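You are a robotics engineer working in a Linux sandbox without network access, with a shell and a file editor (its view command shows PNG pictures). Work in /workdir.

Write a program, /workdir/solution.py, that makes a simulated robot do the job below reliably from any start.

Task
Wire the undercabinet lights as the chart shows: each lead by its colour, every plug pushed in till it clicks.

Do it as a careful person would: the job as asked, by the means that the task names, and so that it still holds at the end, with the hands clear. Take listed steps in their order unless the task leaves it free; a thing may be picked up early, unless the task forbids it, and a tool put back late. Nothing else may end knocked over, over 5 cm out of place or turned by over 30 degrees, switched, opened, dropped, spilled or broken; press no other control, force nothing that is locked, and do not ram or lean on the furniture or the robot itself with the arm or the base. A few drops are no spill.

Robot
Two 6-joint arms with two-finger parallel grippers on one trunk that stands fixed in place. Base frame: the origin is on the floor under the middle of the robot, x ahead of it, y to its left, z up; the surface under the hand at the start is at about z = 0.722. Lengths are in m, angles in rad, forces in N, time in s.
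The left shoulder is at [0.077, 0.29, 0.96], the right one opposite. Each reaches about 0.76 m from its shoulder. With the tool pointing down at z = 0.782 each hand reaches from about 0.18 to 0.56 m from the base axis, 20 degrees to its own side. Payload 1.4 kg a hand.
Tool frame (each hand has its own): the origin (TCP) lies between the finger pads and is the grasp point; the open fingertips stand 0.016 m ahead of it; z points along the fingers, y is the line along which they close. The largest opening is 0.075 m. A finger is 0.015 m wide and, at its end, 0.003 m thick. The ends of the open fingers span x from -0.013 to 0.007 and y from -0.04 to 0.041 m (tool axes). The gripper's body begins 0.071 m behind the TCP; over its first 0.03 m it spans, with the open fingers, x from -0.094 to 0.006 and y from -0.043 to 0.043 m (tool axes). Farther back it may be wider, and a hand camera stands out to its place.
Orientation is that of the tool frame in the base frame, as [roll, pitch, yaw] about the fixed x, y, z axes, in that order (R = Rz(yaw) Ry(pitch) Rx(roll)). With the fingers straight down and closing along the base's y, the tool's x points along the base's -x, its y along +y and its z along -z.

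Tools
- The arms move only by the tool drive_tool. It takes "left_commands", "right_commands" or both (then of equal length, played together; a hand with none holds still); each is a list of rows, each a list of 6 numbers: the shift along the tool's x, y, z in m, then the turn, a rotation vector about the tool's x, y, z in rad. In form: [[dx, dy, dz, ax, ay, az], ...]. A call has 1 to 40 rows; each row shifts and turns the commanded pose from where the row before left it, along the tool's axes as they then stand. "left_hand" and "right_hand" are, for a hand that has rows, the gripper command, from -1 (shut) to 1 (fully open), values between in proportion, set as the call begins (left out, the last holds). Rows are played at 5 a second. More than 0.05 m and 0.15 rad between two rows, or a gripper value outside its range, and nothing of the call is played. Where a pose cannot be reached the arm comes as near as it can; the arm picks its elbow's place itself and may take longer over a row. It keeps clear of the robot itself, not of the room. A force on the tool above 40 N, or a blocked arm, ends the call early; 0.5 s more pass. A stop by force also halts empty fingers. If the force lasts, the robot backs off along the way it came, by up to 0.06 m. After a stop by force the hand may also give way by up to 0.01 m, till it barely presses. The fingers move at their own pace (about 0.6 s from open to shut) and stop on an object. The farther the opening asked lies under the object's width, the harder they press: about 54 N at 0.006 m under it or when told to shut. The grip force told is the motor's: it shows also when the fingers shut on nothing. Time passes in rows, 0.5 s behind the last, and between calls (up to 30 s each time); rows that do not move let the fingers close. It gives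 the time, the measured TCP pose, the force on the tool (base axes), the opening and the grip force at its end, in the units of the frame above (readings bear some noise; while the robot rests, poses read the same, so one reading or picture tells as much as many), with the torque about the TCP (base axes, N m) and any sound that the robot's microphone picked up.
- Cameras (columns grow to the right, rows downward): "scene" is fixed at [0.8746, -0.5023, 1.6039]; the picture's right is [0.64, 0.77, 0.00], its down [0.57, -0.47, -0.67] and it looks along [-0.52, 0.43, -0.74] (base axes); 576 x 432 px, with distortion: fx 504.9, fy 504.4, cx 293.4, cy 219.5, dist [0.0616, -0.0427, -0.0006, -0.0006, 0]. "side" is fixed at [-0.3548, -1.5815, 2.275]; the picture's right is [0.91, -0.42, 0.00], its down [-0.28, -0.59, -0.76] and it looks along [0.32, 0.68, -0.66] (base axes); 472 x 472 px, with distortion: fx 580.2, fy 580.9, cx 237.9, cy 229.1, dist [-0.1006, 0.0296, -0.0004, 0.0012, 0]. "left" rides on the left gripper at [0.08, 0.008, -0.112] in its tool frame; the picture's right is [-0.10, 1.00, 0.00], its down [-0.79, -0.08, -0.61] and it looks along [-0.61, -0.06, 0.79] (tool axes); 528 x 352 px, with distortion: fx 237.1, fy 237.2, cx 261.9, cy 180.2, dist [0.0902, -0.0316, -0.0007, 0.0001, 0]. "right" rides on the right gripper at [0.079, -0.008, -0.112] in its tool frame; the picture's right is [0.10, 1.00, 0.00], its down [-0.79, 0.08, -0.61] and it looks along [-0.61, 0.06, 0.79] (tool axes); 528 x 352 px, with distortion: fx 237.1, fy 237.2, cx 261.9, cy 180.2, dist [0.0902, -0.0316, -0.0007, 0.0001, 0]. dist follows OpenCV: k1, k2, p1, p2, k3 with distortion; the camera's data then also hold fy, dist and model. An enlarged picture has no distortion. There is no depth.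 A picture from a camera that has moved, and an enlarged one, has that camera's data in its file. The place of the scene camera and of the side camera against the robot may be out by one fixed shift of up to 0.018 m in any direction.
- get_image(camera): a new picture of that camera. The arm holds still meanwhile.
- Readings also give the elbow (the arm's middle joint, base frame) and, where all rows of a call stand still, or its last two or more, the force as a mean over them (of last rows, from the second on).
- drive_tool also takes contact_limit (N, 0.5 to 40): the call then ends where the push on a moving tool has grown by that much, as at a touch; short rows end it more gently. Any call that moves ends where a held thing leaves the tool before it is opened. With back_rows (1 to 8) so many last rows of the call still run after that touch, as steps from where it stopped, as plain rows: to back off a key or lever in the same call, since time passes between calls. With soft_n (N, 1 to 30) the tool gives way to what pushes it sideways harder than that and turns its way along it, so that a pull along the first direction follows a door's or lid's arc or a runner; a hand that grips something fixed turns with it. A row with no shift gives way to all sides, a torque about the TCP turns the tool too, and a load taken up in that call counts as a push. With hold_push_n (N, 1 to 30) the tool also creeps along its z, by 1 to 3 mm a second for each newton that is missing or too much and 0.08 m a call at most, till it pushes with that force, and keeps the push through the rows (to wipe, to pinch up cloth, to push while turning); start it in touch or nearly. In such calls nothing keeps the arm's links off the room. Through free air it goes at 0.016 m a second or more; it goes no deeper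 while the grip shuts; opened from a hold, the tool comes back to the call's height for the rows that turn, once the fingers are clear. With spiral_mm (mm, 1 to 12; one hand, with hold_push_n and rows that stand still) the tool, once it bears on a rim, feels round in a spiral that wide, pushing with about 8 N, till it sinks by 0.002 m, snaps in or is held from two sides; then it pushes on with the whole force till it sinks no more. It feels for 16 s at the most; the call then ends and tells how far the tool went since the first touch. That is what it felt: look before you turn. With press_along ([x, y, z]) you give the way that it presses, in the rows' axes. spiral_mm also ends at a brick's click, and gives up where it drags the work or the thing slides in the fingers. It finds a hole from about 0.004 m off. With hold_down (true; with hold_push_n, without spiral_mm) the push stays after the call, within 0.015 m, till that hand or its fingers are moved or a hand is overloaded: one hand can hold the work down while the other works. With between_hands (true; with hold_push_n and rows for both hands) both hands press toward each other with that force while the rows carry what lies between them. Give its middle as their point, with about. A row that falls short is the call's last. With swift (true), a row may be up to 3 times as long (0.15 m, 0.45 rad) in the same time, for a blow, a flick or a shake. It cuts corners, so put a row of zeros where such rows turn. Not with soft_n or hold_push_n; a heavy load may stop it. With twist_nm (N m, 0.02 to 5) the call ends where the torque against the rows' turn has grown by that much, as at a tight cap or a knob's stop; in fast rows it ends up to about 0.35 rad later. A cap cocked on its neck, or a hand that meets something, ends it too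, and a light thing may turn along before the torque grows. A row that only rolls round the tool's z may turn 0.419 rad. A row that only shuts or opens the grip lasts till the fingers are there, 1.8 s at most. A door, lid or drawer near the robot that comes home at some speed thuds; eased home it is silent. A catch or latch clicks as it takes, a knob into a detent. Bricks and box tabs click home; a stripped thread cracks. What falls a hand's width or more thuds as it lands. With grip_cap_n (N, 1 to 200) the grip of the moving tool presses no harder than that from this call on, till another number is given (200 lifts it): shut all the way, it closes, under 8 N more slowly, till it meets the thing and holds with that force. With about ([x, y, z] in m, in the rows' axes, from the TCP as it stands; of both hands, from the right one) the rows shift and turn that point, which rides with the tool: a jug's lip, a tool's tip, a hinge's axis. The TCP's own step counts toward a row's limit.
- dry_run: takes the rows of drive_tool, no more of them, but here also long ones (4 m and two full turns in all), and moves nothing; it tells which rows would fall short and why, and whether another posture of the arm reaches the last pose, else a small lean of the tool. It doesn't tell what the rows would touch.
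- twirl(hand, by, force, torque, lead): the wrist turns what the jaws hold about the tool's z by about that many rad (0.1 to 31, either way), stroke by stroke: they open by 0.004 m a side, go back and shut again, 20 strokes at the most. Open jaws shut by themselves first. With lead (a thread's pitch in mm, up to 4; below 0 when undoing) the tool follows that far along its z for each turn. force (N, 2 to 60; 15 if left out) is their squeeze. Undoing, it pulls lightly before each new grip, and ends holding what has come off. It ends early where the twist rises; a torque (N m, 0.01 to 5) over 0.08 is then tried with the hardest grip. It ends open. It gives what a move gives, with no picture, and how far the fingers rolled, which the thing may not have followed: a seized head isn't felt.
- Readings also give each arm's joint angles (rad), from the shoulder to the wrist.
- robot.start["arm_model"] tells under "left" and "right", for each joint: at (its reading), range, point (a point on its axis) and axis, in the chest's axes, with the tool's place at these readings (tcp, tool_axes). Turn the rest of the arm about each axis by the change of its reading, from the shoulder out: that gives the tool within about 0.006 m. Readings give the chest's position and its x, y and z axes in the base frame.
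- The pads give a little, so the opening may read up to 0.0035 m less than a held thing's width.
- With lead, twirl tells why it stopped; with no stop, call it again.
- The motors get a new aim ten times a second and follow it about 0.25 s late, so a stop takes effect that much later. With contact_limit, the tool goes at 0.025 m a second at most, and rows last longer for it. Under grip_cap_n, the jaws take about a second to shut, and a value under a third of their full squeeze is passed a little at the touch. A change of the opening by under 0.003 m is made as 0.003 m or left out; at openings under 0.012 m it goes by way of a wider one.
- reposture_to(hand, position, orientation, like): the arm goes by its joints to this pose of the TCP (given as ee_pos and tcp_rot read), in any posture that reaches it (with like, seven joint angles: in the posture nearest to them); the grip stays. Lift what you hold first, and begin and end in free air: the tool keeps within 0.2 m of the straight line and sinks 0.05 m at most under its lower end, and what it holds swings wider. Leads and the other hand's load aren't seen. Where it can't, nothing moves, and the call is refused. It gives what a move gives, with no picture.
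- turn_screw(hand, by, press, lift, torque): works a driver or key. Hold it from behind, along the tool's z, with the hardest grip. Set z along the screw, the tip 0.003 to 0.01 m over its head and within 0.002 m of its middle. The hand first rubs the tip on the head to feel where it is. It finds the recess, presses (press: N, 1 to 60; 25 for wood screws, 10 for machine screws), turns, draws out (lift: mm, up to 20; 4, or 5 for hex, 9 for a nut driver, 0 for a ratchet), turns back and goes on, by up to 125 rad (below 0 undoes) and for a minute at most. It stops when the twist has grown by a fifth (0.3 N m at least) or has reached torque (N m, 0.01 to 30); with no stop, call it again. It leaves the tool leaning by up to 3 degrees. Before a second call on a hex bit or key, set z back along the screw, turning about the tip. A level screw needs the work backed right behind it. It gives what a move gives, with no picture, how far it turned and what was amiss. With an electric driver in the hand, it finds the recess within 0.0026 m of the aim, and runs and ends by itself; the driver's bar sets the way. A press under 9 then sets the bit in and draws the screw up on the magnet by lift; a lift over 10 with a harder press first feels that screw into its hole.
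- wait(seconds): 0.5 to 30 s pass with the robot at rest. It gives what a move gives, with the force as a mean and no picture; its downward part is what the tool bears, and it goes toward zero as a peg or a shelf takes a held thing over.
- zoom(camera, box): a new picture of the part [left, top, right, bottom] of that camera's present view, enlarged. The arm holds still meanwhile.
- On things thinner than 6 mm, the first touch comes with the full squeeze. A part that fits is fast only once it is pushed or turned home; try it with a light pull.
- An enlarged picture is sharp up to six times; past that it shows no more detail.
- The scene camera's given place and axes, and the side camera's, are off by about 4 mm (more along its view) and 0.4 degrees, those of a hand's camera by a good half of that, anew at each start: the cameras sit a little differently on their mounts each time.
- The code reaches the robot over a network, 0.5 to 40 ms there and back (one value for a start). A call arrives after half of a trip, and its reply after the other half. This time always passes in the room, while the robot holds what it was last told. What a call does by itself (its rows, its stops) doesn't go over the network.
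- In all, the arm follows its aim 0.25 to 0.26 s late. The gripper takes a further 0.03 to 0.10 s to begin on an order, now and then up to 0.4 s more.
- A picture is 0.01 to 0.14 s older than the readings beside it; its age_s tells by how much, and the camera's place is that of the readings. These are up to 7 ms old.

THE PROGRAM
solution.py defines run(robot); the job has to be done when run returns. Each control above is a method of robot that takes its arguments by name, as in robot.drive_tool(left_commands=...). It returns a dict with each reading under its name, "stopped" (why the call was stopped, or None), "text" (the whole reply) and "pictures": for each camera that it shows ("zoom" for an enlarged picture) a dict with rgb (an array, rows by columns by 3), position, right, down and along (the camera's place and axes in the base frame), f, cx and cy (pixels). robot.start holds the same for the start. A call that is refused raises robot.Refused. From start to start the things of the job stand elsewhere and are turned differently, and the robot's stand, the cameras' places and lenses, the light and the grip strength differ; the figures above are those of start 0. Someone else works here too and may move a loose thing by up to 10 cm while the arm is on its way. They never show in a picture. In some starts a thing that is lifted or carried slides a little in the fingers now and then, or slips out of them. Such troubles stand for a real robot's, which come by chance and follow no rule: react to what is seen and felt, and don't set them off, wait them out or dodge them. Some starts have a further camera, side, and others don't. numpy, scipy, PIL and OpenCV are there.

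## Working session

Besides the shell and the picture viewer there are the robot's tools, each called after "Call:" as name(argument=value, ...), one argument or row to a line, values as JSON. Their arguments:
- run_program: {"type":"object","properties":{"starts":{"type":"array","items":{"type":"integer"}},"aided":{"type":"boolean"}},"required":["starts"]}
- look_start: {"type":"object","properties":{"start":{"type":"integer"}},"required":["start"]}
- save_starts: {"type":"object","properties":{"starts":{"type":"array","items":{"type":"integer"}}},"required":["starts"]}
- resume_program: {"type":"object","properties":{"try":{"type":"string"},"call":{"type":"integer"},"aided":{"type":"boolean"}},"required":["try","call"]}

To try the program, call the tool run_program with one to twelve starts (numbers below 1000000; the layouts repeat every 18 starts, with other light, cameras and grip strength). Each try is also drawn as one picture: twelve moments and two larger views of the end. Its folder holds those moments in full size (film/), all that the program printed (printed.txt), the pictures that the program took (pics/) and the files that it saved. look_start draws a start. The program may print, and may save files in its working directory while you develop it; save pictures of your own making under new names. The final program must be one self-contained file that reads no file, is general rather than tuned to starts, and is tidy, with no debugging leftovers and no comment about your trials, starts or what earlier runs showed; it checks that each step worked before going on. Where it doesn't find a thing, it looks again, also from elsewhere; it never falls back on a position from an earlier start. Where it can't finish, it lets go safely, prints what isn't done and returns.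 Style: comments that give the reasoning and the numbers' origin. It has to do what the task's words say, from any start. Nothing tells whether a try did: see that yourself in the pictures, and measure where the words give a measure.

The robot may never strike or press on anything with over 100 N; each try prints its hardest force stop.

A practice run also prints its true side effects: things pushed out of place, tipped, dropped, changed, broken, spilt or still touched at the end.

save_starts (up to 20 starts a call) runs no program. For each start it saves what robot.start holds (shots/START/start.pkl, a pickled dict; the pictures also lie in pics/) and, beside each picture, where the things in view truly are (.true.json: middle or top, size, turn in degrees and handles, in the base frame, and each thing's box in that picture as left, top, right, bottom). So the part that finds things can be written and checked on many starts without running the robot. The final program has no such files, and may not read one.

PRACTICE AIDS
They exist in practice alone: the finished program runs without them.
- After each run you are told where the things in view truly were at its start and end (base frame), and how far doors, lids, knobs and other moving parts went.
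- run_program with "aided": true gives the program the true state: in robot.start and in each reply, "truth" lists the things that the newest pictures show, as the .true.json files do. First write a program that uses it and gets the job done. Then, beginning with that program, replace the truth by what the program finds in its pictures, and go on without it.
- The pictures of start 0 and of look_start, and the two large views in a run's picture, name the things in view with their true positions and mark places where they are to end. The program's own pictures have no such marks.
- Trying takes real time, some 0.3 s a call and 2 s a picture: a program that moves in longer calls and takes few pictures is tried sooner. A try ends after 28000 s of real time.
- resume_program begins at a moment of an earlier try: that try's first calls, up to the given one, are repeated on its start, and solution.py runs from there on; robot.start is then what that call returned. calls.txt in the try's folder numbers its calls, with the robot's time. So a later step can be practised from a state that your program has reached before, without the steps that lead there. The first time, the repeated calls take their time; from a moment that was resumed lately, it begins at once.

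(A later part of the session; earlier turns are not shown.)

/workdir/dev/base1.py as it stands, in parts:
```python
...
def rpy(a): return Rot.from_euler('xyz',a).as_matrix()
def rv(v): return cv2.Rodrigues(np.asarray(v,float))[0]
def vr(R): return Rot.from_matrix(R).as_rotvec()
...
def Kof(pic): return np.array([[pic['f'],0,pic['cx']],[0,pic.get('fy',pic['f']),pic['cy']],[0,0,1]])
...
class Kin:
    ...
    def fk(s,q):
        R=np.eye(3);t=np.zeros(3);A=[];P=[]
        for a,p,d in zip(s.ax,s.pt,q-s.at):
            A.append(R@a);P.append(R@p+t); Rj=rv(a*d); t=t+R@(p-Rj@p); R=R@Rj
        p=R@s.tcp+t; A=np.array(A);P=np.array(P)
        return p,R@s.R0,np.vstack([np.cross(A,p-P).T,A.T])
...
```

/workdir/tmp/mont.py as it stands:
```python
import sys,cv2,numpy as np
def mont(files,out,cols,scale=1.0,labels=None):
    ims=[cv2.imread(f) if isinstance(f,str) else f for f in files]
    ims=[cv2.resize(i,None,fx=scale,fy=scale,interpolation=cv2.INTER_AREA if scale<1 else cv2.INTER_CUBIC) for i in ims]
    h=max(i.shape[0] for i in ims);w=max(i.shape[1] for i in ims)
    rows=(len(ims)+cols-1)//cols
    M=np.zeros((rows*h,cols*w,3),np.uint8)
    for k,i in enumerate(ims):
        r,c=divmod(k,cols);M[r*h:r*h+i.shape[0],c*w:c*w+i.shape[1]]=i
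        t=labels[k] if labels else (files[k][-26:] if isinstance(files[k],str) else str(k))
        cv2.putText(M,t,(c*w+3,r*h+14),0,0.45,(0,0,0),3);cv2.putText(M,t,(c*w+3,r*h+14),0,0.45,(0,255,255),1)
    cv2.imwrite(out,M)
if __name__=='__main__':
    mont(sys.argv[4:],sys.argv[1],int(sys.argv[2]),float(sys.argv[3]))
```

```bash
cd /workdir; cat > dev/track0.py <<'E'
from base1 import *
SH=dict(depth=0.084,top=0.048,r=0.003,t=0.012,bot=0.012,bx0=-0.022,bx1=0.13,by0=-0.281,by1=0.297,dim=0.096,lw=0.076,gap=0.012,drv=0.09,pitch=0.047,hz=0.025,hr=0.0035,lx=0.053,lr=0.026,lz=0.051,outy=0.241,br=0.001)
def boxes(S):
    d,l,g=S['dim'],S['lw'],S['gap']
    ys=[(-d,d),(d+g,d+g+l),(-d-g-l,-d-g),(-d-2*g-2*l,-d-2*g-l),(d+2*g+l,d+2*g+l+S['drv'])]
    B=[(np.array([0,a,S['bot']]),np.array([S['depth'],b,S['top']]),S['r']) for a,b in ys]
    B.append((np.array([S['bx0'],S['by0'],0]),np.array([S['bx1'],S['by1'],S['t']]),S['br']))
    return B
def holes(S):
    B=boxes(S);c=lambda i:(B[i][0][1]+B[i][1][1])/2
    return [S['outy'],c(1),1.5*S['pitch'],.5*S['pitch'],-.5*S['pitch'],-1.5*S['pitch'],c(2),c(3)]
def outline(lo,hi,r,eye,counts=None,step=0.005):
    P=[];N=[]
    a,b=lo+r,hi-r
    for k in range(3):
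        i,j=(k+1)%3,(k+2)%3
        n=counts[k] if counts is not None else max(2,int((b[k]-a[k])/step))
        for si in (-1,1):
            for sj in (-1,1):
                p=np.zeros((n,3));p[:,k]=a[k]+(b[k]-a[k])*(np.arange(n)+.5)/n
                p[:,i]=b[i] if si>0 else a[i];p[:,j]=b[j] if sj>0 else a[j]
                vi,vj=(eye[i]-p[0,i])*si,(eye[j]-p[0,j])*sj
                nn=np.zeros(3)
                if vi*vj<0:
                    nn[i],nn[j]=si*abs(vj),sj*abs(vi);nn/=np.linalg.norm(nn)
                P.append(p+r*nn);N.append(np.tile(nn,(n,1)))
    return np.vstack(P),np.vstack(N)
CNT=[[int((hi[k]-lo[k])/0.005) for k in range(3)] for lo,hi,r in boxes(SH)]
def model(S,eye):
    P=[];N=[];kind=[];own=[]
    for k,(lo,hi,r) in enumerate(boxes(S)):
        p,n=outline(lo,hi,r,eye,CNT[k]);P.append(p);N.append(n);kind+=[0 if k<4 else 1]*len(p);own+=[k]*len(p)
    a=np.arange(16)*np.pi/8
    for k,y in enumerate(holes(S)):
        n=np.stack([0*a,np.cos(a),np.sin(a)],1);P.append(np.array([-1e-4,y,S['hz']])+S['hr']*n);N.append(n*(eye[0]<-0.04));kind+=[2]*16;own+=[-1]*16
    a=np.arange(32)*np.pi/16
    for k in (1,6,7):
        n=np.stack([np.cos(a),np.sin(a),0*a],1);P.append(np.array([S['lx'],holes(S)[k],S['lz']])+S['lr']*n);N.append(n);kind+=[3]*32;own+=[-1]*32
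    return np.vstack(P),np.vstack(N),np.array(kind),np.array(own)
def hidden(P,eye,B,own,grow=0.001):
    h=np.zeros(len(P),bool);d=eye-P
    d=np.where(np.abs(d)<1e-9,1e-9,d)
    for k,(lo,hi,r) in enumerate(B):
        t0,t1=(lo+grow-P)/d,(hi-grow-P)/d
        tin,tout=np.minimum(t0,t1).max(1),np.maximum(t0,t1).min(1)
        h|=(tin<tout)&(tout>0)&(own!=k)
    return h
class View:
    def __init__(s,pic,tool=None,width=None):
        s.K=Kof(pic); rgb=pic['rgb']
        if 'dist' in pic: rgb=cv2.undistort(rgb,s.K,np.array(pic['dist'],float))
        s.rgb=rgb; f=rgb.astype(np.float32)+8
        s.gray=np.log(f.mean(2)); s.yel=np.log(f[...,0]/f[...,2])*3
        s.R=Rot.from_matrix(np.stack([pic['right'],pic['down'],pic['along']],1)).as_matrix(); s.p=np.array(pic['position'])
        s.mask=np.zeros(rgb.shape[:2],np.uint8)
        if tool is not None:
            w=width/2
            parts=[[[x,sg*(w+y),z] for x,y,z in [(0.007,-0.001,0.018),(0.007,0.005,0.018),(-0.013,0,0.018),(-0.013,0.005,0.018),(0.008,-0.001,-0.05),(0.008,0.032,-0.05),(-0.06,-0.001,-0.05),(-0.06,0.032,-0.05)]] for sg in (-1,1)]
            parts.append([[x,y,z] for x in (0.008,-0.09) for y in (-max(0.046,w+0.03),max(0.046,w+0.03)) for z in (-0.05,-0.13)])
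            for q in parts:
                u=s.px(np.array(q)@tool[1].T+tool[0],s.R,s.p); cv2.fillConvexPoly(s.mask,cv2.convexHull(np.round(u).astype(np.int32)),1)
            s.mask=cv2.dilate(s.mask,np.ones((7,7),np.uint8))
    def px(s,P,R,p):
        c=(P-p)@R; return c[:,:2]/np.maximum(c[:,2:],1e-3)*[s.K[0,0],s.K[1,1]]+s.K[:2,2]
def search(v,S,R,p,rng,use):
    P,N,kind,own=model(S,p)
    u=v.px(P,R,p);H_,W=v.mask.shape
    ok=(np.abs(N).sum(1)>0)&~hidden(P,p,boxes(S),own)&(u[:,0]>4)&(u[:,0]<W-5)&(u[:,1]>4)&(u[:,1]<H_-5)&np.isin(kind,use)&(((P-p)@R)[:,2]>0.02)
    idx=np.where(ok)[0]; idx=idx[v.mask[u[idx,1].astype(int),u[idx,0].astype(int)]==0]
    # image normal from tangent
    T=np.zeros_like(P)
    T[kind<2]=np.cross(N,P-p)[kind<2]; 
    ax=np.abs(N)<1e-12
    T[kind<2]=ax[kind<2]*1.0
    T[kind==2]=np.cross(N[kind==2],[1,0,0]);T[kind==3]=np.cross(N[kind==3],[0,0,1])
    u=u[idx];t=v.px(P[idx]+1e-4*T[idx],R,p)-u;n=np.stack([t[:,1],-t[:,0]],1);n/=np.linalg.norm(n,axis=1)[:,None]+1e-12
    n*=np.sign(((v.px(P[idx]+1e-4*N[idx],R,p)-u)*n).sum(1))[:,None]
    o=np.arange(-rng-1,rng+1.01,0.5);q=(u[:,None]+o[None,:,None]*n[:,None]).astype(np.float32)
    g=cv2.remap(v.gray,q[...,0],q[...,1],cv2.INTER_LINEAR,borderMode=cv2.BORDER_REPLICATE);g=np.exp(g/2)/5
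    y=cv2.remap(v.yel,q[...,0],q[...,1],cv2.INTER_LINEAR,borderMode=cv2.BORDER_REPLICATE)
    k=kind[idx][:,None]
    pr=np.where(k==0,-g,np.where(k==3,-y,g))
    d=pr[:,3:]-pr[:,:-3];oo=(o[3:]+o[:-3])/2
    sc=d*np.exp(-0.5*(oo/rng)**2);sc[:,0]=sc[:,-1]=-9
    b=sc.argmax(1);r=np.arange(len(b));d0,d1,d2=d[r,b-1],d[r,b],d[r,b+1]
    good=(d1>0.12)&(d1>=d0)&(d1>=d2)
    off=oo[b]+0.25*(d0-d2)/np.minimum(d0-2*d1+d2,-1e-6)
    return idx[good],(u+off[:,None]*n)[good],n[good],len(idx)
def fit(v,S,R,p,sched=((14,(0,1)),(10,(0,1)),(6,(0,1,3)),(4,(0,1,2,3)),(2.5,(0,1,2,3)),(2,(0,1,2,3))),zoom=1):
    for rng,use in sched:
        rng=rng*zoom
        idx,m,n,tot=search(v,S,R,p,rng,use)
        if len(idx)<12: return R,p,None
        for it in range(6):
            P=model(S,p)[0][idx]
            res=lambda x:((v.px(P,R@rv(x[3:]),p+x[:3])-m)*n).sum(1)
            r0=res(np.zeros(6));J=np.stack([(res(np.eye(6)[k]*1e-5)-r0)/1e-5 for k in range(6)],1)
            c=max(0.5*zoom,rng/4);w=1/(1+(r0/c)**2)**2
            A=J.T@(J*w[:,None])+np.diag([1e4]*3+[400]*3)*c*c
            x=-np.linalg.solve(A,J.T@(w*r0));R=R@rv(x[3:]);p=p+x[:3]
    return R,p,(idx,m,n,r0,tot)
def draw(v,S,R,p,info,s=2):
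    im=cv2.resize(v.rgb[...,::-1],None,fx=s,fy=s,interpolation=cv2.INTER_CUBIC)
    P,N,kind,own=model(S,p);ok=(np.abs(N).sum(1)>0)&~hidden(P,p,boxes(S),own)
    inl=np.zeros(len(P),bool)
    if info: inl[info[0][np.abs(info[3])<1]]=True
    for q,i in zip(v.px(P[ok],R,p),inl[ok]):
        if np.abs(q).max()<5000: cv2.circle(im,tuple(np.round((q+.5)*s-.5).astype(int).tolist()),1,(0,255,0) if i else (0,0,255),-1)
    cs,_=cv2.findContours(cv2.resize(v.mask,None,fx=s,fy=s),cv2.RETR_LIST,cv2.CHAIN_APPROX_SIMPLE);cv2.drawContours(im,cs,-1,(255,255,0),1)
    return im
E
cat > tmp/a.py <<'E'
import sys;sys.path.insert(0,'dev');sys.path.insert(0,'tmp')
from track0 import *
from mont import mont
l=pickle.load(open('runs/004_start0/log.pkl','rb'))
O=np.array([0.417,0.006,0.722]);out=[];ims=[]
for i,(side,o,pic) in enumerate(l):
    v=View(pic,(np.array(o[side+'_ee_pos']),rpy(o[side+'_tcp_rot'])),o[side+'_width']) if o else View(pic)
    best=None
    z=pic['f']/237 if o else 1
    for a in (0,-0.06,0.06):
      for b in (0,-0.06,0.06):
        R,p,info=fit(v,SH,v.R@rv([a,b,0]),v.p-O,zoom=z)
        sc=0 if info is None else (np.abs(info[3])<0.8*z).sum()
        if best is None or sc>best[0]: best=(sc,R,p,info)
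    sc,R,p,info=best
    print(i,side,sc,info[4] if info else 0,np.round((p+O-v.p)*1e3,1),np.round(np.degrees(vr(R@v.R.T)),1))
    out.append((R,p,sc))
    if i in (2,3,13,20,31,54): ims.append(draw(v,SH,R,p,info,1.5))
pickle.dump(out,open('tmp/poses.pkl','wb'))
mont(ims,'tmp/m1.png',2)
E
python3 tmp/a.py
```

```text
0 left 72 278 [ 6.5 12.6  0.7] [ 1.9  2.7 -3.4]
1 left 58 134 [ 8.4 14.   3.1] [ 1.8  3.7 -4.1]
2 left 80 440 [13.8  7.7 13.9] [-2.4  5.7 -6.6]
3 left 45 227 [15.1 11.8 12.8] [-4.   6.1 -7.3]
4 left 80 444 [-20.4  17.5 -15.8] [-2.9 -3.5 -7.5]
5 left 57 137 [-6.8 -0.1 -3.1] [ 3.2  3.1 -4.4]
6 left 65 353 [ -8.3  27.1 -15.4] [-3.9 -7.7 -9.9]
7 left 71 124 [-5.  25.9 -3.9] [ 4.6  2.8 -3.9]
8 left 28 168 [ 2.3  8.4 13. ] [-0.2  5.   1.6]
9 left 18 99 [-19.7   8.6   0.1] [  1.6  -2.2 -12.3]
10 left 29 231 [ 4.7 -1.7  0.1] [ 0.7  3.9 -4.9]
11 left 39 122 [ 5.5 15.5 -1.9] [ 3.9  4.  -3.4]
12 left 55 366 [-10.6  12.1  -4.5] [0.8 0.5 0.7]
13 left 29 350 [7.5 0.1 4.6] [ 1.2  5.5 -0.7]
14 left 217 501 [-15.8  14.8  -2.3] [ 1.2 -2.3 -4.2]
15 left 146 354 [-19.4  26.9   8.1] [-1.3  3.1 -5.1]
16 left 139 230 [-10.8   6.5  -4.5] [ 1.7 -0.5 -3.6]
17 left 288 504 [-11.1  13.7   0.5] [ 0.7  1.8 -4.4]
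18 left 81 158 [-24.1  -2.8 -53. ] [  0.9 -14.5  -4.2]
19 left 85 281 [-14.7  -2.4  -1.8] [ 2.7  1.  -0.9]
20 left 67 319 [-6.1 -5.   9.9] [ 4.1  4.8 -0.3]
21 left 50 227 [-18.   32.1  -9.8] [-1.5 -5.2 -8.1]
22 left 62 409 [-27.2  22.  -20.4] [ 2.6 -9.8 -4.3]
23 left 44 359 [ -5.2  21.7 -13.7] [-0.  -3.  -1.7]
24 left 50 256 [-33.2  12.7  24.3] [ 1.   4.7 -4.4]
25 left 66 411 [-14.4  -0.5   2.7] [ 2.5  2.3 -0.5]
26 left 60 367 [-1.6 19.1 -8.6] [ 0.9  0.4 -8. ]
27 right 111 286 [-14.6  10.8  -7.3] [ 0.3 -3.1 -2.4]
28 right 75 156 [-18.5  12.  -11.5] [-0.3 -5.1 -2.5]
29 right 169 365 [-14.7  12.4 -10.3] [ 1.3 -3.1 -2. ]
30 right 109 176 [-13.6  11.7  -6.3] [ 1.4 -1.9 -1.8]
31 right 143 416 [-16.2  -3.9 -14.8] [ 2.2 -3.7 -1.6]
32 right 91 162 [-15.8  10.5 -14.4] [ 2.3 -3.5 -1.6]
33 right 129 367 [-17.3  -7.5 -18.3] [ 2.8 -4.3 -1.4]
34 right 50 147 [-8.1  0.6  7.7] [ 3.1 -2.4 -1.3]
35 right 102 282 [-14.5   6.7 -24.9] [ 2.8 -7.  -1.4]
36 right 42 48 [ -1.4   8.5 -13.4] [ 2.7 -2.2 -2.2]
37 right 114 203 [-15.1   8.9  -5.1] [ 1.8 -2.9 -1.6]
38 right 74 140 [-18.9   8.7  -6.5] [ 1.9 -3.7 -1.5]
39 right 211 387 [-34.6  -6.7 -16.1] [ 4.1 -6.9  0.1]
40 right 240 370 [-37.8  13.9 -19.6] [ 2.3 -6.8 -1.5]
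41 right 310 591 [-24.5   9.3  -8.4] [ 0.6 -3.6 -2. ]
42 right 176 350 [-24.9   7.3 -20.1] [ 1.7 -7.7 -1.8]
43 right 171 286 [-42.5   6.  -15.2] [ 1.1 -7.  -2.2]
44 right 238 467 [-29.4   7.  -23.2] [ 1.7 -7.1 -1.5]
45 right 85 156 [-11.8  19.6 -32.9] [ 0.5 -7.4 -1.9]
46 right 103 271 [-5.8 20.9 -7.8] [-1.2  0.2 -3.7]
47 right 120 282 [-13.8  -4.6 -35.8] [ 1.9 -7.3 -1.6]
48 right 82 172 [12.5 23.1  2.6] [ 0.4  4.6 -2.5]
49 right 131 275 [ 29.7 -30.5  27.1] [ 1.8 14.6 -2.1]
50 right 102 368 [ 6.2 12.7 12.3] [-2.6  6.7 -6.6]
51 right 78 198 [-8.1 19.6  4.4] [-0.1 -0.9 -4.1]
52 right 109 385 [  5.   15.7 -37.4] [  0.7 -10.2  -5.3]
53 right 119 416 [ -2.8  20.7 -17.7] [ 1.  -4.5 -5.2]
54 scene 346 750 [  0.5   4.5 -22.7] [0.2 0.6 0.2]
```

View /workdir/tmp/m1.png

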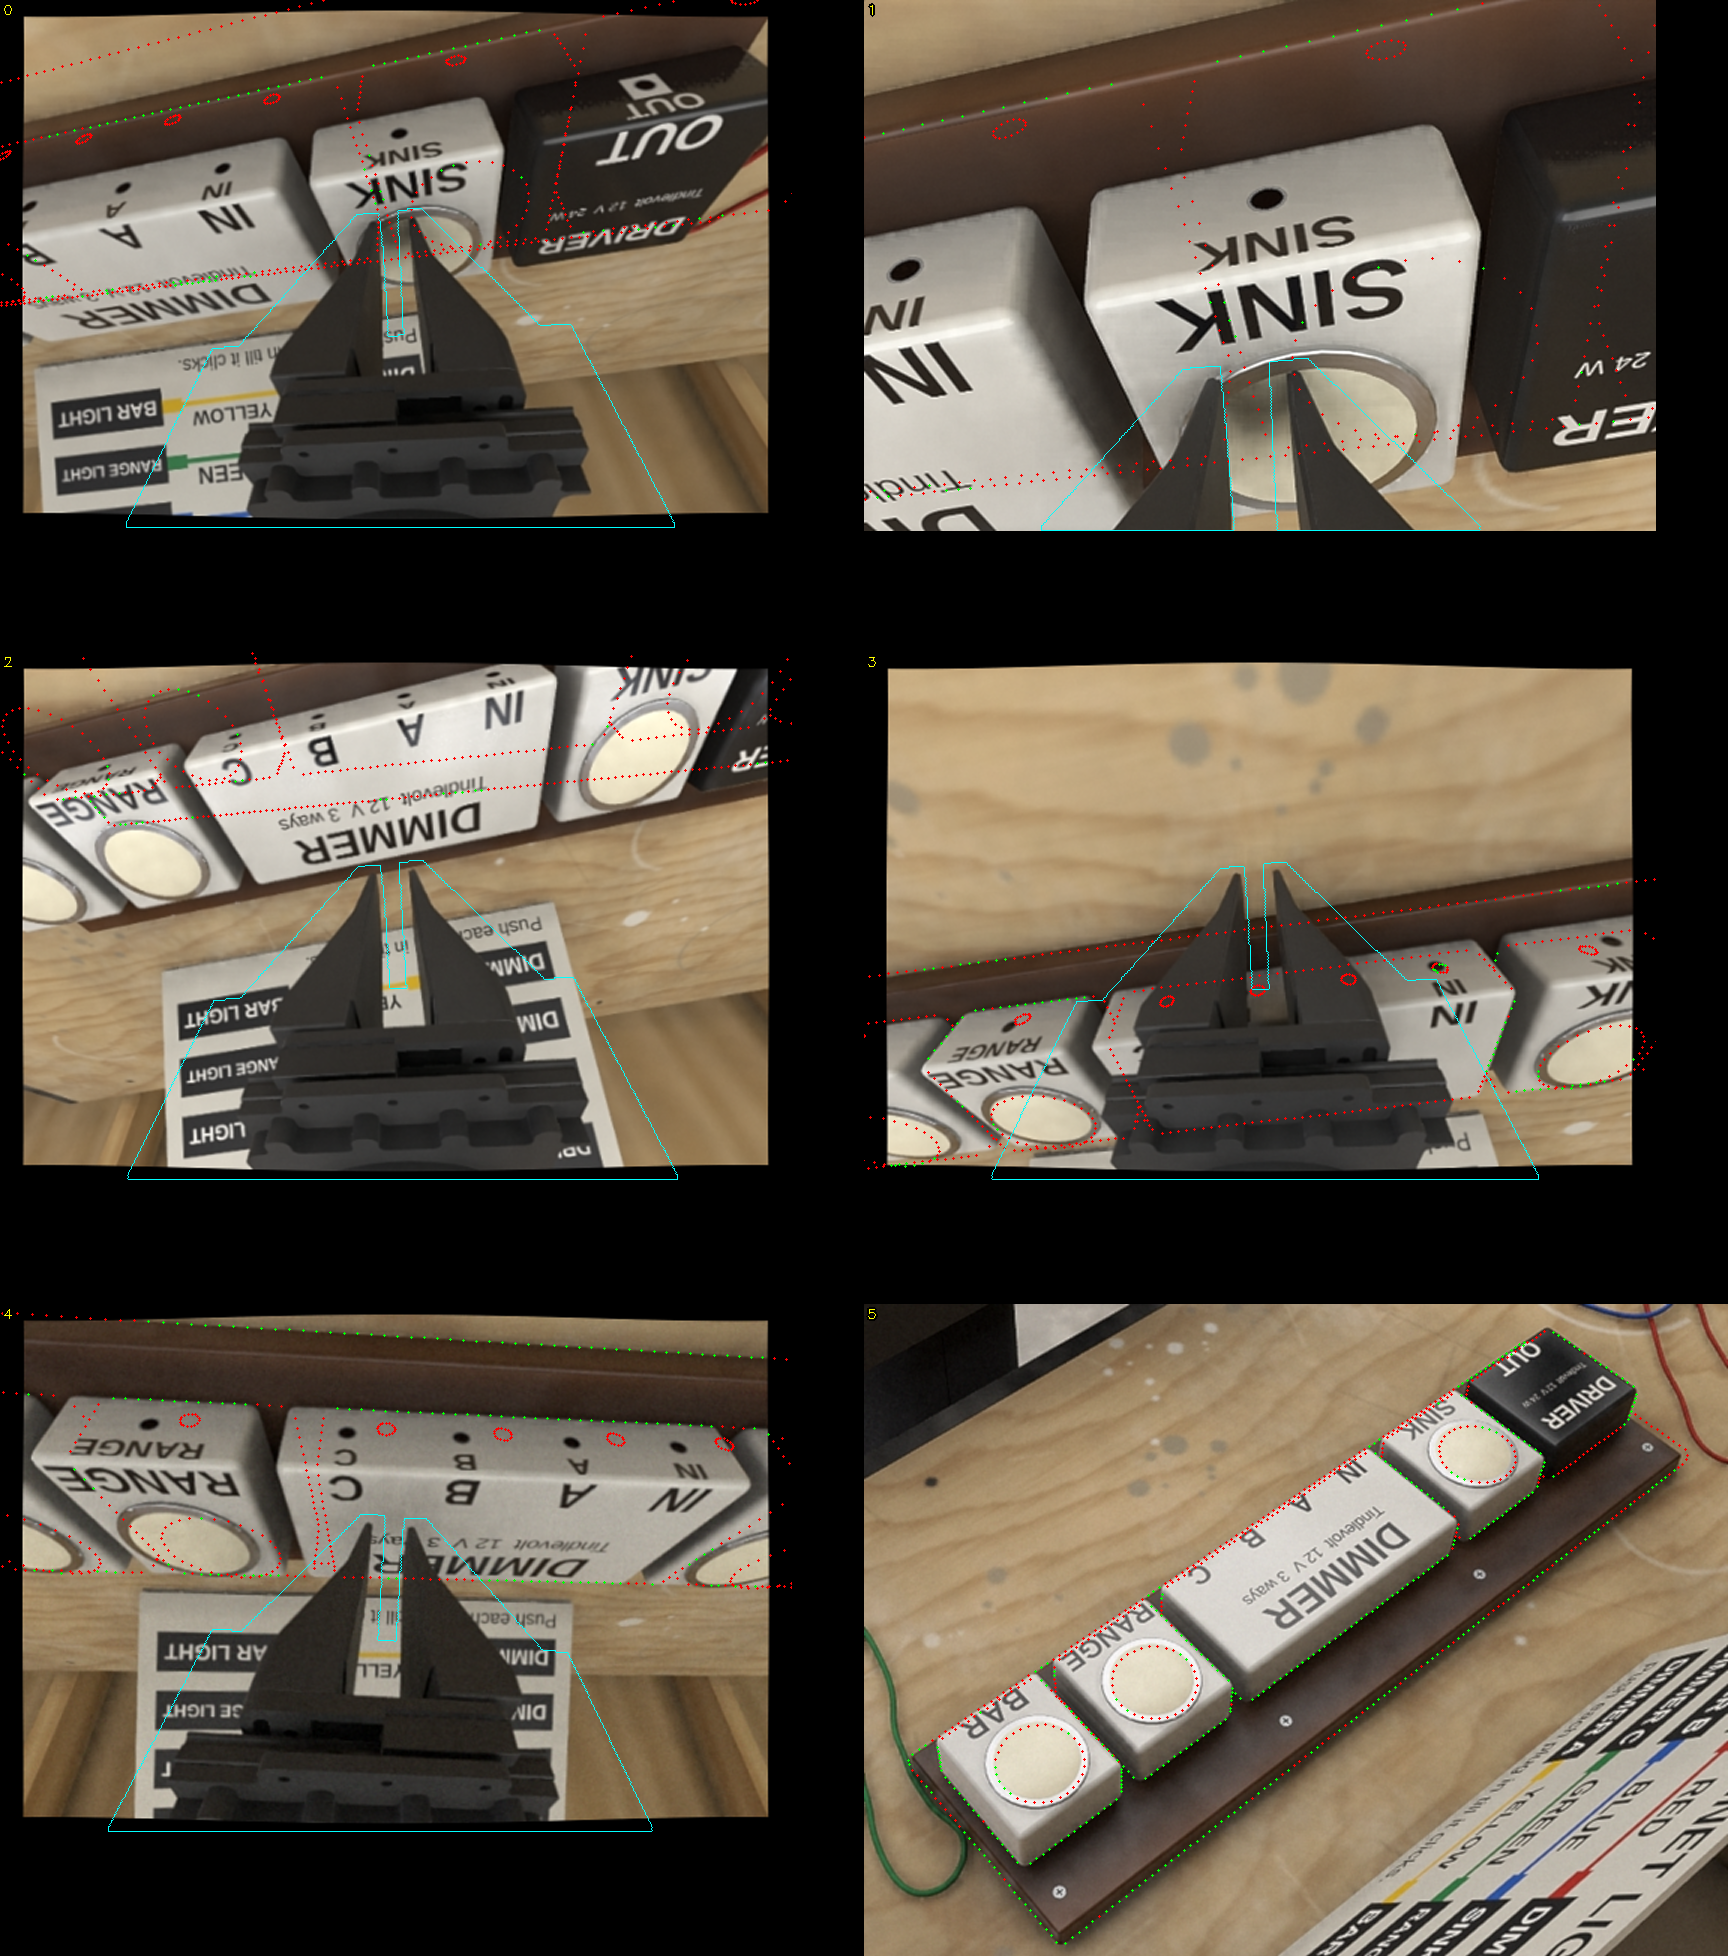

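```bash
cd /workdir; cat >> dev/track0.py <<'E'
def render(v,S,R,p,k,pad):
    h,w=v.mask.shape; im=np.zeros((h//k+2*pad,w//k+2*pad),np.float32)
    def poly(P,val):
        P=np.array(P,float); 
        u=(v.px(P,R,p)+.5)/k-.5+pad
        cv2.fillConvexPoly(im,cv2.convexHull(np.round(np.clip(u,-3000,3000)*8).astype(np.int32)),val,shift=3)
    def box(lo,hi,val):
        P=np.array([[x,y,z] for x in np.linspace(lo[0],hi[0],3) for y in np.linspace(lo[1],hi[1],12) for z in (lo[2],hi[2])])
        P=P[((P-p)@R)[:,2]>0.03]
        if len(P)>2: poly(P,val)
    B=boxes(S)
    box(B[5][0]-[0.04,0.04,0],B[5][1]+[0.03,0.04,-S['t']],0.55); box(B[5][0],B[5][1],0.2)
    for i in sorted(range(5),key=lambda i:-abs((B[i][0][1]+B[i][1][1])/2-p[1])):
        lo,hi,r=B[i]; box(lo,hi,0.2 if i==4 else 0.5)
        if i<4:
            box(lo,[lo[0],hi[1],hi[2]],0.9) if p[0]<0 else None; box([lo[0],lo[1],hi[2]],hi,1.0)
    return im
def coarse(v,S,R,p,reach=0.25):
    k=max(1,int(round(v.K[0,0]/60)));pad=int(reach*v.K[0,0]/k)
    h,w=v.mask.shape;sz=(w//k,h//k)
    I=cv2.resize(v.rgb[...,2].astype(np.float32)/255,sz,interpolation=cv2.INTER_AREA);M=(cv2.resize(v.mask.astype(np.float32)+(v.rgb.max(2)==0),sz,interpolation=cv2.INTER_AREA)<0.1).astype(np.float32)
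    out=[]
    for spin in (-0.08,-0.04,0,0.04,0.08):
      for dz in (-0.02,0,0.02):
        R1=R@rv([0,0,spin]);p1=p+R[:,2]*dz
        T=render(v,S,R1,p1,k,pad);W=(T>0).astype(np.float32)
        c=lambda a,b:cv2.matchTemplate(a,b,cv2.TM_CCORR)
        n=c(W,M)+1e-6;st,si=c(T,M),c(W,I*M)
        ncc=(c(T,I*M)-st*si/n)/np.sqrt(np.maximum((c(T*T,M)-st*st/n)*(c(W,I*I*M)-si*si/n),1e-3))
        ncc*=np.minimum(1,n/(0.5*n[pad,pad]+1))
        j,i=np.unravel_index(ncc.argmax(),ncc.shape)
        du,dv=(i-pad)*k/v.K[0,0],(j-pad)*k/v.K[0,0]
        out.append((ncc.max(),R1@rv([-dv,du,0]),p1))
    out.sort(key=lambda a:-a[0]);return out
E
cat > tmp/a.py <<'E'
import sys;sys.path.insert(0,'dev');sys.path.insert(0,'tmp')
from track0 import *
from mont import mont
from scipy.optimize import least_squares
l=pickle.load(open('runs/004_start0/log.pkl','rb'))
O=np.array([0.417,0.006,0.722]);ims=[]
V=[View(pic,(np.array(o[side+'_ee_pos']),rpy(o[side+'_tcp_rot'])),o[side+'_width']) if o else View(pic) for side,o,pic in l]
Z=[pic['f']/237 if o else 1 for side,o,pic in l]
S=dict(SH);poses=[None]*len(l)
def locate(i):
    v=V[i];z=Z[i];best=None
    if z>1.5: c=[(0,)+poses[i-1][:2]]
    else:
        c=coarse(v,S,v.R,v.p-O); c=coarse(v,S,c[0][1],c[0][2],0.1)[:4]+c[:2]
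    if poses[i]: c.append((0,)+poses[i][:2])
    for _,R,p in c:
        R,p,info=fit(v,S,R,p,zoom=z)
        sc=0 if info is None else (np.abs(info[3])<0.8*z).sum()
        if best is None or sc>best[2]: best=(R,p,sc,info)
    poses[i]=best
keys=[k for k in S if k not in('pitch','br','t')]
for rnd in range(4):
    for i in range(len(l)): locate(i)
    good=[i for i in range(len(l)) if poses[i][3] and poses[i][2]>0.35*poses[i][3][4] and poses[i][2]>60]
    print(rnd,len(good),np.mean([poses[i][2]/poses[i][3][4] for i in good]))
    for it in range(3):
        A=np.zeros((len(keys),)*2);b=np.zeros(len(keys))
        for i in good:
            R,p,info=fit(V[i],S,*poses[i][:2],sched=((5,(0,1,2,3)),(3,(0,1,2,3))),zoom=Z[i]);v=V[i]
            if info is None: continue
            poses[i]=(R,p,poses[i][2],info)
            idx,m,n=info[:3]
            res=lambda S,x:((v.px(model(S,p)[0][idx],R@rv(x[3:]),p+x[:3])-m)*n).sum(1)/Z[i]
            r0=res(S,np.zeros(6));Jp=np.stack([(res(S,np.eye(6)[k]*1e-5)-r0)/1e-5 for k in range(6)],1)
            Js=np.stack([(res({**S,k:S[k]+1e-6},np.zeros(6))-r0)/1e-6 for k in keys],1);Js[np.abs(Js)>1e5]=0
            w=1/(1+(r0/1.5)**2);Jp*=w[:,None];Js*=w[:,None];r0=r0*w
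            Q=np.linalg.qr(Jp)[0];Js-=Q@(Q.T@Js);A+=Js.T@Js;b+=Js.T@r0
        x=-np.linalg.solve(A+np.eye(len(keys))*1e5,b)
        for k,d in zip(keys,x): S[k]+=d
    print({k:round(float(x)*1e3,2) for k,x in S.items()})
for i,(side,o,pic) in enumerate(l):
    R,p,sc,info=poses[i];v=V[i]
    print(i,side,sc,info[4] if info else 0,np.round((p+O-v.p)*1e3,1),np.round(np.degrees(vr(R@v.R.T)),1))
    if i in (2,3,13,20,31,54): ims.append(draw(v,S,R,p,info,1.5))
pickle.dump((S,poses),open('tmp/poses.pkl','wb'))
mont(ims,'tmp/m1.png',2)
E
time python3 tmp/a.py
```

```text
0 46 0.5127590642216142
{'depth': 84.61, 'top': 51.0, 'r': 3.32, 't': 12.0, 'bot': 13.5, 'bx0': -21.55, 'bx1': 130.25, 'by0': -281.23, 'by1': 296.53, 'dim': 96.2, 'lw': 76.1, 'gap': 12.16, 'drv': 89.31, 'pitch': 47.0, 'hz': 29.34, 'hr': 3.01, 'lx': 52.68, 'lr': 27.18, 'lz': 53.89, 'outy': 241.82, 'br': 1.0}
1 53 0.5760315669725616
{'depth': 87.84, 'top': 54.29, 'r': 4.25, 't': 12.0, 'bot': 15.96, 'bx0': -20.83, 'bx1': 133.6, 'by0': -285.54, 'by1': 300.56, 'dim': 97.11, 'lw': 77.95, 'gap': 12.05, 'drv': 91.41, 'pitch': 47.0, 'hz': 33.83, 'hr': 3.17, 'lx': 55.04, 'lr': 28.75, 'lz': 56.42, 'outy': 244.98, 'br': 1.0}
2 54 0.7385180756592667
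{'depth': 87.82, 'top': 55.58, 'r': 4.27, 't': 12.0, 'bot': 17.37, 'bx0': -20.32, 'bx1': 134.01, 'by0': -285.29, 'by1': 300.83, 'dim': 97.16, 'lw': 77.99, 'gap': 11.97, 'drv': 91.53, 'pitch': 47.0, 'hz': 35.25, 'hr': 3.21, 'lx': 55.67, 'lr': 29.45, 'lz': 56.94, 'outy': 245.0, 'br': 1.0}
3 55 0.7658620378935567
{'depth': 87.79, 'top': 55.77, 'r': 4.15, 't': 12.0, 'bot': 17.71, 'bx0': -20.2, 'bx1': 134.4, 'by0': -285.05, 'by1': 300.82, 'dim': 97.13, 'lw': 77.94, 'gap': 12.04, 'drv': 91.48, 'pitch': 47.0, 'hz': 35.49, 'hr': 3.21, 'lx': 55.56, 'lr': 29.86, 'lz': 56.94, 'outy': 245.02, 'br': 1.0}
0 left 222 283 [-13.9  19.1  11.1] [ 1.6  3.3 -4.2]
1 left 115 135 [-13.9  17.8  11.2] [ 1.9  3.4 -4. ]
2 left 295 363 [-11.9  20.5   9.8] [ 2.6  3.2 -4.2]
3 left 139 181 [-12.   20.3  10. ] [ 2.6  3.2 -4.1]
4 left 331 422 [-10.   19.4   8.1] [ 3.2  3.  -4.4]
5 left 141 149 [-10.2  19.1   8. ] [ 3.3  2.9 -4.3]
6 left 326 417 [-7.9 21.6  9.6] [ 4.6  3.4 -3.9]
7 left 134 139 [-8.1 21.3  9.4] [ 4.7  3.3 -3.8]
8 left 114 311 [-10.3  28.   19.2] [ 5.2  8.  -4.4]
9 left 87 100 [-13.6  20.9  -0.5] [ 5.4  2.3 -4. ]
10 left 203 268 [-17.1  20.3   4.5] [ 3.7  3.1 -3.8]
11 left 110 159 [-17.   19.7   4.3] [ 3.8  3.1 -3.6]
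12 left 372 500 [-9.3 18.4 13. ] [ 1.7  3.1 -4.2]
13 left 463 565 [-22.4  28.2 -12.9] [ 7.2  8.8 -4.5]
14 left 282 500 [ 3.6 17.1 15.5] [ 1.4  2.1 -4.2]
15 left 303 341 [-14.3  14.1  10.6] [ 2.   4.2 -4.1]
16 left 182 228 [3.8 9.7 7.8] [ 1.6  2.8 -3.7]
17 left 407 491 [-5.8 16.4 14.5] [ 0.6  3.6 -4.5]
18 left 98 161 [-22.4  25.7  -3. ] [-1.1 -2.9 -5.5]
19 left 252 295 [-7.4 17.8 10.9] [ 1.3  2.5 -4.3]
20 left 244 303 [-5.6 17.3  9.5] [ 1.8  2.5 -4.3]
21 left 142 159 [-13.8  19.   11.7] [ 1.2  3.4 -4.4]
22 left 303 367 [-11.4  20.3   8.2] [ 2.8  2.6 -4.3]
23 left 268 350 [-9.9 19.5  7. ] [ 3.3  2.6 -4.5]
24 left 151 195 [-12.1  19.3  21.2] [ 2.6  7.2 -4.3]
25 left 276 416 [-13.8  21.9   6.2] [ 4.2  2.7 -4.3]
26 left 222 389 [-11.8  21.6   4.9] [ 4.7  2.8 -4.3]
27 right 205 286 [-16.4   3.1   0.2] [ 1.1 -3.4 -1.7]
28 right 111 154 [-16.9   2.9   0.1] [ 1.2 -3.5 -1.8]
29 right 300 370 [-17.9   8.4  -0.3] [ 1.7 -3.2 -1.7]
30 right 133 177 [-17.8   8.    0.1] [ 1.8 -3.1 -1.6]
31 right 334 436 [-18.9  12.   -0.8] [ 2.2 -2.9 -1.7]
32 right 143 170 [-19.1  11.8  -1.1] [ 2.2 -3.  -1.7]
33 right 308 380 [-20.7  15.1  -1.6] [ 2.8 -2.7 -1.5]
34 right 133 148 [-20.7  14.4  -1.7] [ 2.9 -2.7 -1.3]
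35 right 229 297 [-19.2  13.8   0.7] [ 2.9 -2.8 -1.4]
36 right 87 92 [-19.   13.9   0.9] [ 2.9 -2.6 -1.5]
37 right 121 206 [-17.1   4.9   3. ] [ 1.9 -3.4 -1.5]
38 right 76 135 [-14.1   4.4   5.3] [ 2.  -2.4 -1.3]
39 right 264 321 [-18.    6.8  -0.3] [ 1.1 -3.5 -2.1]
40 right 295 365 [-20.3  14.4  -0.8] [ 2.  -2.8 -1.7]
41 right 441 584 [-21.    5.2   0.4] [ 1.  -2.5 -2. ]
42 right 286 346 [-11.6   6.7   2.8] [ 1.6 -3.3 -1.9]
43 right 224 288 [-25.2   0.1  -0. ] [ 1.6 -2.9 -1.8]
44 right 350 414 [-19.2   7.4  -3.1] [ 1.  -3.2 -1.8]
45 right 138 150 [-19.4   4.   -4. ] [ 0.3 -3.5 -2.1]
46 right 238 287 [-21.1   9.2  -5. ] [ 1.3 -3.4 -1.8]
47 right 227 283 [-21.8  11.7  -5.5] [ 1.7 -3.  -1.8]
48 right 132 162 [-18.1   3.3  -2.7] [ 1.  -3.6 -2. ]
49 right 284 368 [-20.3  10.3  -1.5] [ 2.1 -2.9 -1.7]
50 right 266 356 [-21.5  13.2  -3.4] [ 2.4 -2.8 -1.7]
51 right 127 200 [-16.1   4.7   6.9] [ 1.3 -1.8 -1.8]
52 right 252 454 [-20.   11.1   1.5] [ 2.8 -2.7 -1.5]
53 right 244 423 [-18.8  13.1   4.8] [ 3.1 -1.  -1.6]
54 scene 404 649 [-7.5  0.6 15.1] [-0.2 -0.8  0.3]
real	2m14.866s
user	2m14.721s
sys	0m0.289s
```

```bash
cd /workdir; cat > tmp/b.py <<'E'
import sys;sys.path.insert(0,'dev');sys.path.insert(0,'tmp')
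from track0 import *
from mont import mont
l=pickle.load(open('runs/004_start0/log.pkl','rb'))
S,poses=pickle.load(open('tmp/poses.pkl','rb'))
s=46/47;S={k:x*s for k,x in S.items()};S['t']=0.017;poses=[(R,p*s,sc,i) for R,p,sc,i in poses]
V=[View(pic,(np.array(o[side+'_ee_pos']),rpy(o[side+'_tcp_rot'])),o[side+'_width']) if o else View(pic) for side,o,pic in l]
Z=[pic['f']/237 if o else 1 for side,o,pic in l]
keys=[k for k in S if k not in('pitch','br')]
good=[i for i in range(len(l)) if i not in (8,13,18,24,38,51,53,52)]
for it in range(8):
        A=np.zeros((len(keys),)*2);b=np.zeros(len(keys));rs=[]
        for i in good:
            R,p,info=fit(V[i],S,*poses[i][:2],sched=((3,(0,1,2,3)),),zoom=Z[i]);v=V[i]
            poses[i]=(R,p,(np.abs(info[3])<0.8*Z[i]).sum(),info)
            idx,m,n=info[:3]
            res=lambda S,x:((v.px(model(S,p)[0][idx],R@rv(x[3:]),p+x[:3])-m)*n).sum(1)/Z[i]
            r0=res(S,np.zeros(6));Jp=np.stack([(res(S,np.eye(6)[k]*1e-5)-r0)/1e-5 for k in range(6)],1)
            Js=np.stack([(res({**S,k:S[k]+1e-6},np.zeros(6))-r0)/1e-6 for k in keys],1);Js[np.abs(Js)>1e5]=0
            rs+=list(r0)
            w=1/(1+(r0/1.5)**2);Jp*=w[:,None];Js*=w[:,None];r0=r0*w
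            Q=np.linalg.qr(Jp)[0];Js-=Q@(Q.T@Js);A+=Js.T@Js;b+=Js.T@r0
        x=-np.linalg.solve(A+np.eye(len(keys))*1e5,b)
        for k,d in zip(keys,x): S[k]+=d
print(np.median(np.abs(rs)),{k:round(float(x)*1e3,2) for k,x in S.items()})
pickle.dump((S,poses,good),open('tmp/poses2.pkl','wb'))
mont([draw(V[i],S,poses[i][0],poses[i][1],poses[i][3],1.6) for i in (3,11,23,54)],'tmp/m1.png',2)
E
python3 tmp/b.py
cat > tmp/c.py <<'E'
import sys;sys.path.insert(0,'dev');sys.path.insert(0,'tmp')
from track0 import *
from scipy.optimize import least_squares
l=pickle.load(open('runs/004_start0/log.pkl','rb'));st=pickle.load(open('shots/0/start.pkl','rb'))
S,poses,good=pickle.load(open('tmp/poses2.pkl','rb'))
K={s:Kin(st,s) for s in('left','right')}
D=[]
for i in good:
    side,o,pic=l[i]
    if not o or pic['f']>300 or i==6: continue
    q=np.array(o[side+'_joint angles'])[[0,1,3,4,5,6]];p=np.array(o[side+'_ee_pos']);R=rpy(o[side+'_tcp_rot'])
    pf,Rf,J=K[side].fk(q)
    D.append((i,side,q,p,R,J,np.array(pic['position']),np.stack([pic['right'],pic['down'],pic['along']],1),poses[i],np.array(o[side+'_contact_force'])))
print('fk dev',max(np.abs(K[d[1]].fk(d[2])[0]-d[3]).max() for d in D))
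def res(x,mode,show=False):
    out=[];Rb=rv([0,0,x[2]]);O=np.array([x[0],x[1],0.722])
    for i,side,q,p,R,J,cp,cR,po,F in D:
        y=x[3:21] if side=='left' else x[21:39]
        dq=y[:6].copy()
        if mode>0: dq+=y[6:12]*J[2]*[0,1,1,1,1,1]
        p0,R0,_=K[side].fk(q);p1,R1,_=K[side].fk(q+dq)
        dR=R1@R0.T;tp=p+p1-p0
        cp1=tp+dR@(cp-p)+R1@y[12:15];cR1=dR@cR@rv(y[15:18])
        Rm=Rb@po[0];pm=Rb@po[1]*x[39]+O
        # error at the tool
        tm=pm+Rm@cR1.T@(tp-cp1)
        e=np.r_[(tm-tp)*1e3,np.degrees(vr(Rm@cR1.T))];out+=list(e/[1,1,1,.3,.3,.3])
        if show: print(i,side,np.round(e,1),'raw tcp err',np.round((tm-p)*1e3,1))
    for y in (x[3:21],x[21:39]): out+=list(y[:6]/0.06)+list(y[6:12]/0.1)+list(y[12:15]/0.002)+list(y[15:18]/0.005)
    return np.array(out)
for mode in (0,1):
    x=np.zeros(40);x[:2]=0.43,0.0;x[39]=1
    r=least_squares(res,x,args=(mode,),loss='soft_l1');x=r.x
    print(mode,r.cost,x[:3],x[39]);
    for y in (x[3:21],x[21:39]): print(np.degrees(y[:6]),np.degrees(y[6:12]),y[12:15]*1e3,np.degrees(y[15:18]))
res(x,1,True)
E
python3 tmp/c.py
```

```text
0.13297720347478673 {'depth': 86.16, 'top': 55.5, 'r': 4.17, 't': 16.79, 'bot': 17.81, 'bx0': -19.27, 'bx1': 129.65, 'by0': -278.14, 'by1': 292.0, 'dim': 95.05, 'lw': 76.18, 'gap': 11.82, 'drv': 89.45, 'pitch': 46.0, 'hz': 35.14, 'hr': 3.12, 'lx': 52.4, 'lr': 30.22, 'lz': 57.18, 'outy': 239.73, 'br': 0.98}
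fk dev 0.000709105890904671
0 75.24356064117154 [0.4323 0.0243 0.0463] 1.0057402026247801
[-3.1208  0.2454  0.5552  2.2804  0.0166 -4.8989] [-0.  0.  0.  0. -0.  0.] [ 1.6489  1.6141 -5.8281] [-0.2254 -0.1703 -0.1921]
[ 2.6846  0.5876 -0.7509 -3.5021  0.5504  1.8524] [-0.  0.  0. -0.  0. -0.] [-0.4866  2.9027 -0.8811] [-0.235   0.0733 -0.0189]
1 68.87082435573642 [0.432  0.024  0.0458] 1.0052389256543413
[-3.0001 -1.2063  1.1702  2.5447  0.1098 -4.8036] [-0.     -2.6711  2.7368 -5.8993 -1.9112 -0.009 ] [ 1.761   1.6498 -3.3107] [-0.1724 -0.2109 -0.2273]
[ 2.7362 -0.5957 -0.0543 -3.4747  0.6809  1.9386] [ 0.     -2.1391  2.0965 -3.1372 -1.8119 -0.071 ] [-0.563   2.7086  0.4782] [-0.1523  0.1428  0.028 ]
0 left [-0.3  0.   1.3 -0.4 -0.1  0. ] raw tcp err [-11.3  26.7  -1. ]
2 left [ 0.3  1.2  0.8 -0.1 -0.2  0.1] raw tcp err [-4.7 31.3 -1.9]
4 left [-0.2  0.   0.   0.  -0.  -0.1] raw tcp err [ 2.  32.7 -3.4]
10 left [-0.7 -0.2  0.  -0.1 -0.4 -0.2] raw tcp err [-9.  29.2 -6.8]
12 left [-1.6  0.2  1.9 -0.1 -0.3  0.1] raw tcp err [-5.9 30.6  0.2]
14 left [ 9.6 -1.1  7.3  0.2  1.6  0.2] raw tcp err [ 7.  26.3  6.1]
15 left [ 0.  -1.   0.6 -0.1 -0.1  0.2] raw tcp err [-6.7 27.8 -0.9]
16 left [-0.4  0.6 -1.6  0.5 -0.5  0.6] raw tcp err [ 0.1 25.3 -0.9]
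17 left [-0.7 -2.   0.3 -0.   0.1 -0.1] raw tcp err [-4.2 24.5  1.6]
19 left [ 1.6 -0.1 -0.   0.1 -0.1  0.1] raw tcp err [ 1.2 27.4  1. ]
20 left [ 1.5  0.4 -0.4  0.2 -0.   0. ] raw tcp err [ 7.4 29.7 -0.4]
21 left [ 0.3 -0.2  0.2 -0.3  0.2 -0.1] raw tcp err [-10.4  23.4   0. ]
22 left [ 0.4  0.7 -1.1  0.1 -0.1 -0. ] raw tcp err [-0.5 29.6 -2.4]
23 left [-0.2  0.6 -1.8  0.2  0.1 -0.2] raw tcp err [ 5.1 31.1 -3.6]
25 left [-0.1 -0.2 -1.2  0.  -0.1 -0.4] raw tcp err [-0.8 29.7 -5. ]
26 left [-0.4  0.3 -2.6  0.3  0.1 -0.3] raw tcp err [ 5.4 31.9 -6.3]
27 right [0.6 0.5 0.7 0.5 0.  0.2] raw tcp err [15.2 21.7  4.9]
29 right [-0.2  0.8  0.6  0.1  0.1  0.1] raw tcp err [ 8.7 26.1  4.4]
31 right [ 0.1  0.3  0.5 -0.1  0.   0.1] raw tcp err [ 2.8 28.4  3.2]
33 right [-0.1  0.6 -0.3 -0.2 -0.1  0.2] raw tcp err [-3.5 30.4  2.7]
35 right [ 0.3 -0.5 -0.6 -0.2 -0.1  0.2] raw tcp err [-1.4 29.   5.6]
37 right [-0.4 -0.5  0.4  0.2 -0.   0.2] raw tcp err [10.1 23.2  9.2]
39 right [-0.9 -0.6  0.9  0.  -0.4 -0.2] raw tcp err [ 8.9 25.   2.6]
40 right [-2.6  1.5  0.3 -0.1 -0.4  0.1] raw tcp err [-2.7 31.   1.5]
41 right [-0.5  0.2 -0.8 -0.2 -0.2 -0.1] raw tcp err [ 8.7 24.   2. ]
42 right [-0.3 -0.1  0.8  0.3 -0.3 -0.2] raw tcp err [10.3 24.5  3.7]
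43 right [ 0.1 -0.7 -1.3  0.  -0.2 -0.1] raw tcp err [ 7.8 22.8 -1.1]
44 right [-0.2  0.8 -0.3  0.1  0.1 -0. ] raw tcp err [10.  23.1 -1.8]
45 right [ 0.3  0.4  1.1  0.1  0.2 -0.4] raw tcp err [15.  18.4 -0.5]
46 right [ 0.6 -0.1 -0.2 -0.1  0.  -0. ] raw tcp err [ 6.8 23.4 -2. ]
47 right [ 1.  -0.8 -1.1 -0.3 -0.1 -0. ] raw tcp err [ 1.3 24.9 -3.3]
48 right [ 0.  -0.6  0.2  0.2  0.1 -0.3] raw tcp err [14.8 17.6  2.7]
49 right [ 0.2 -0.1 -0.4 -0.   0.1  0.1] raw tcp err [ 5.7 24.5  2.2]
50 right [ 0.7 -0.7 -1.3 -0.2  0.   0.1] raw tcp err [ 0.1 26.3  0.2]
```

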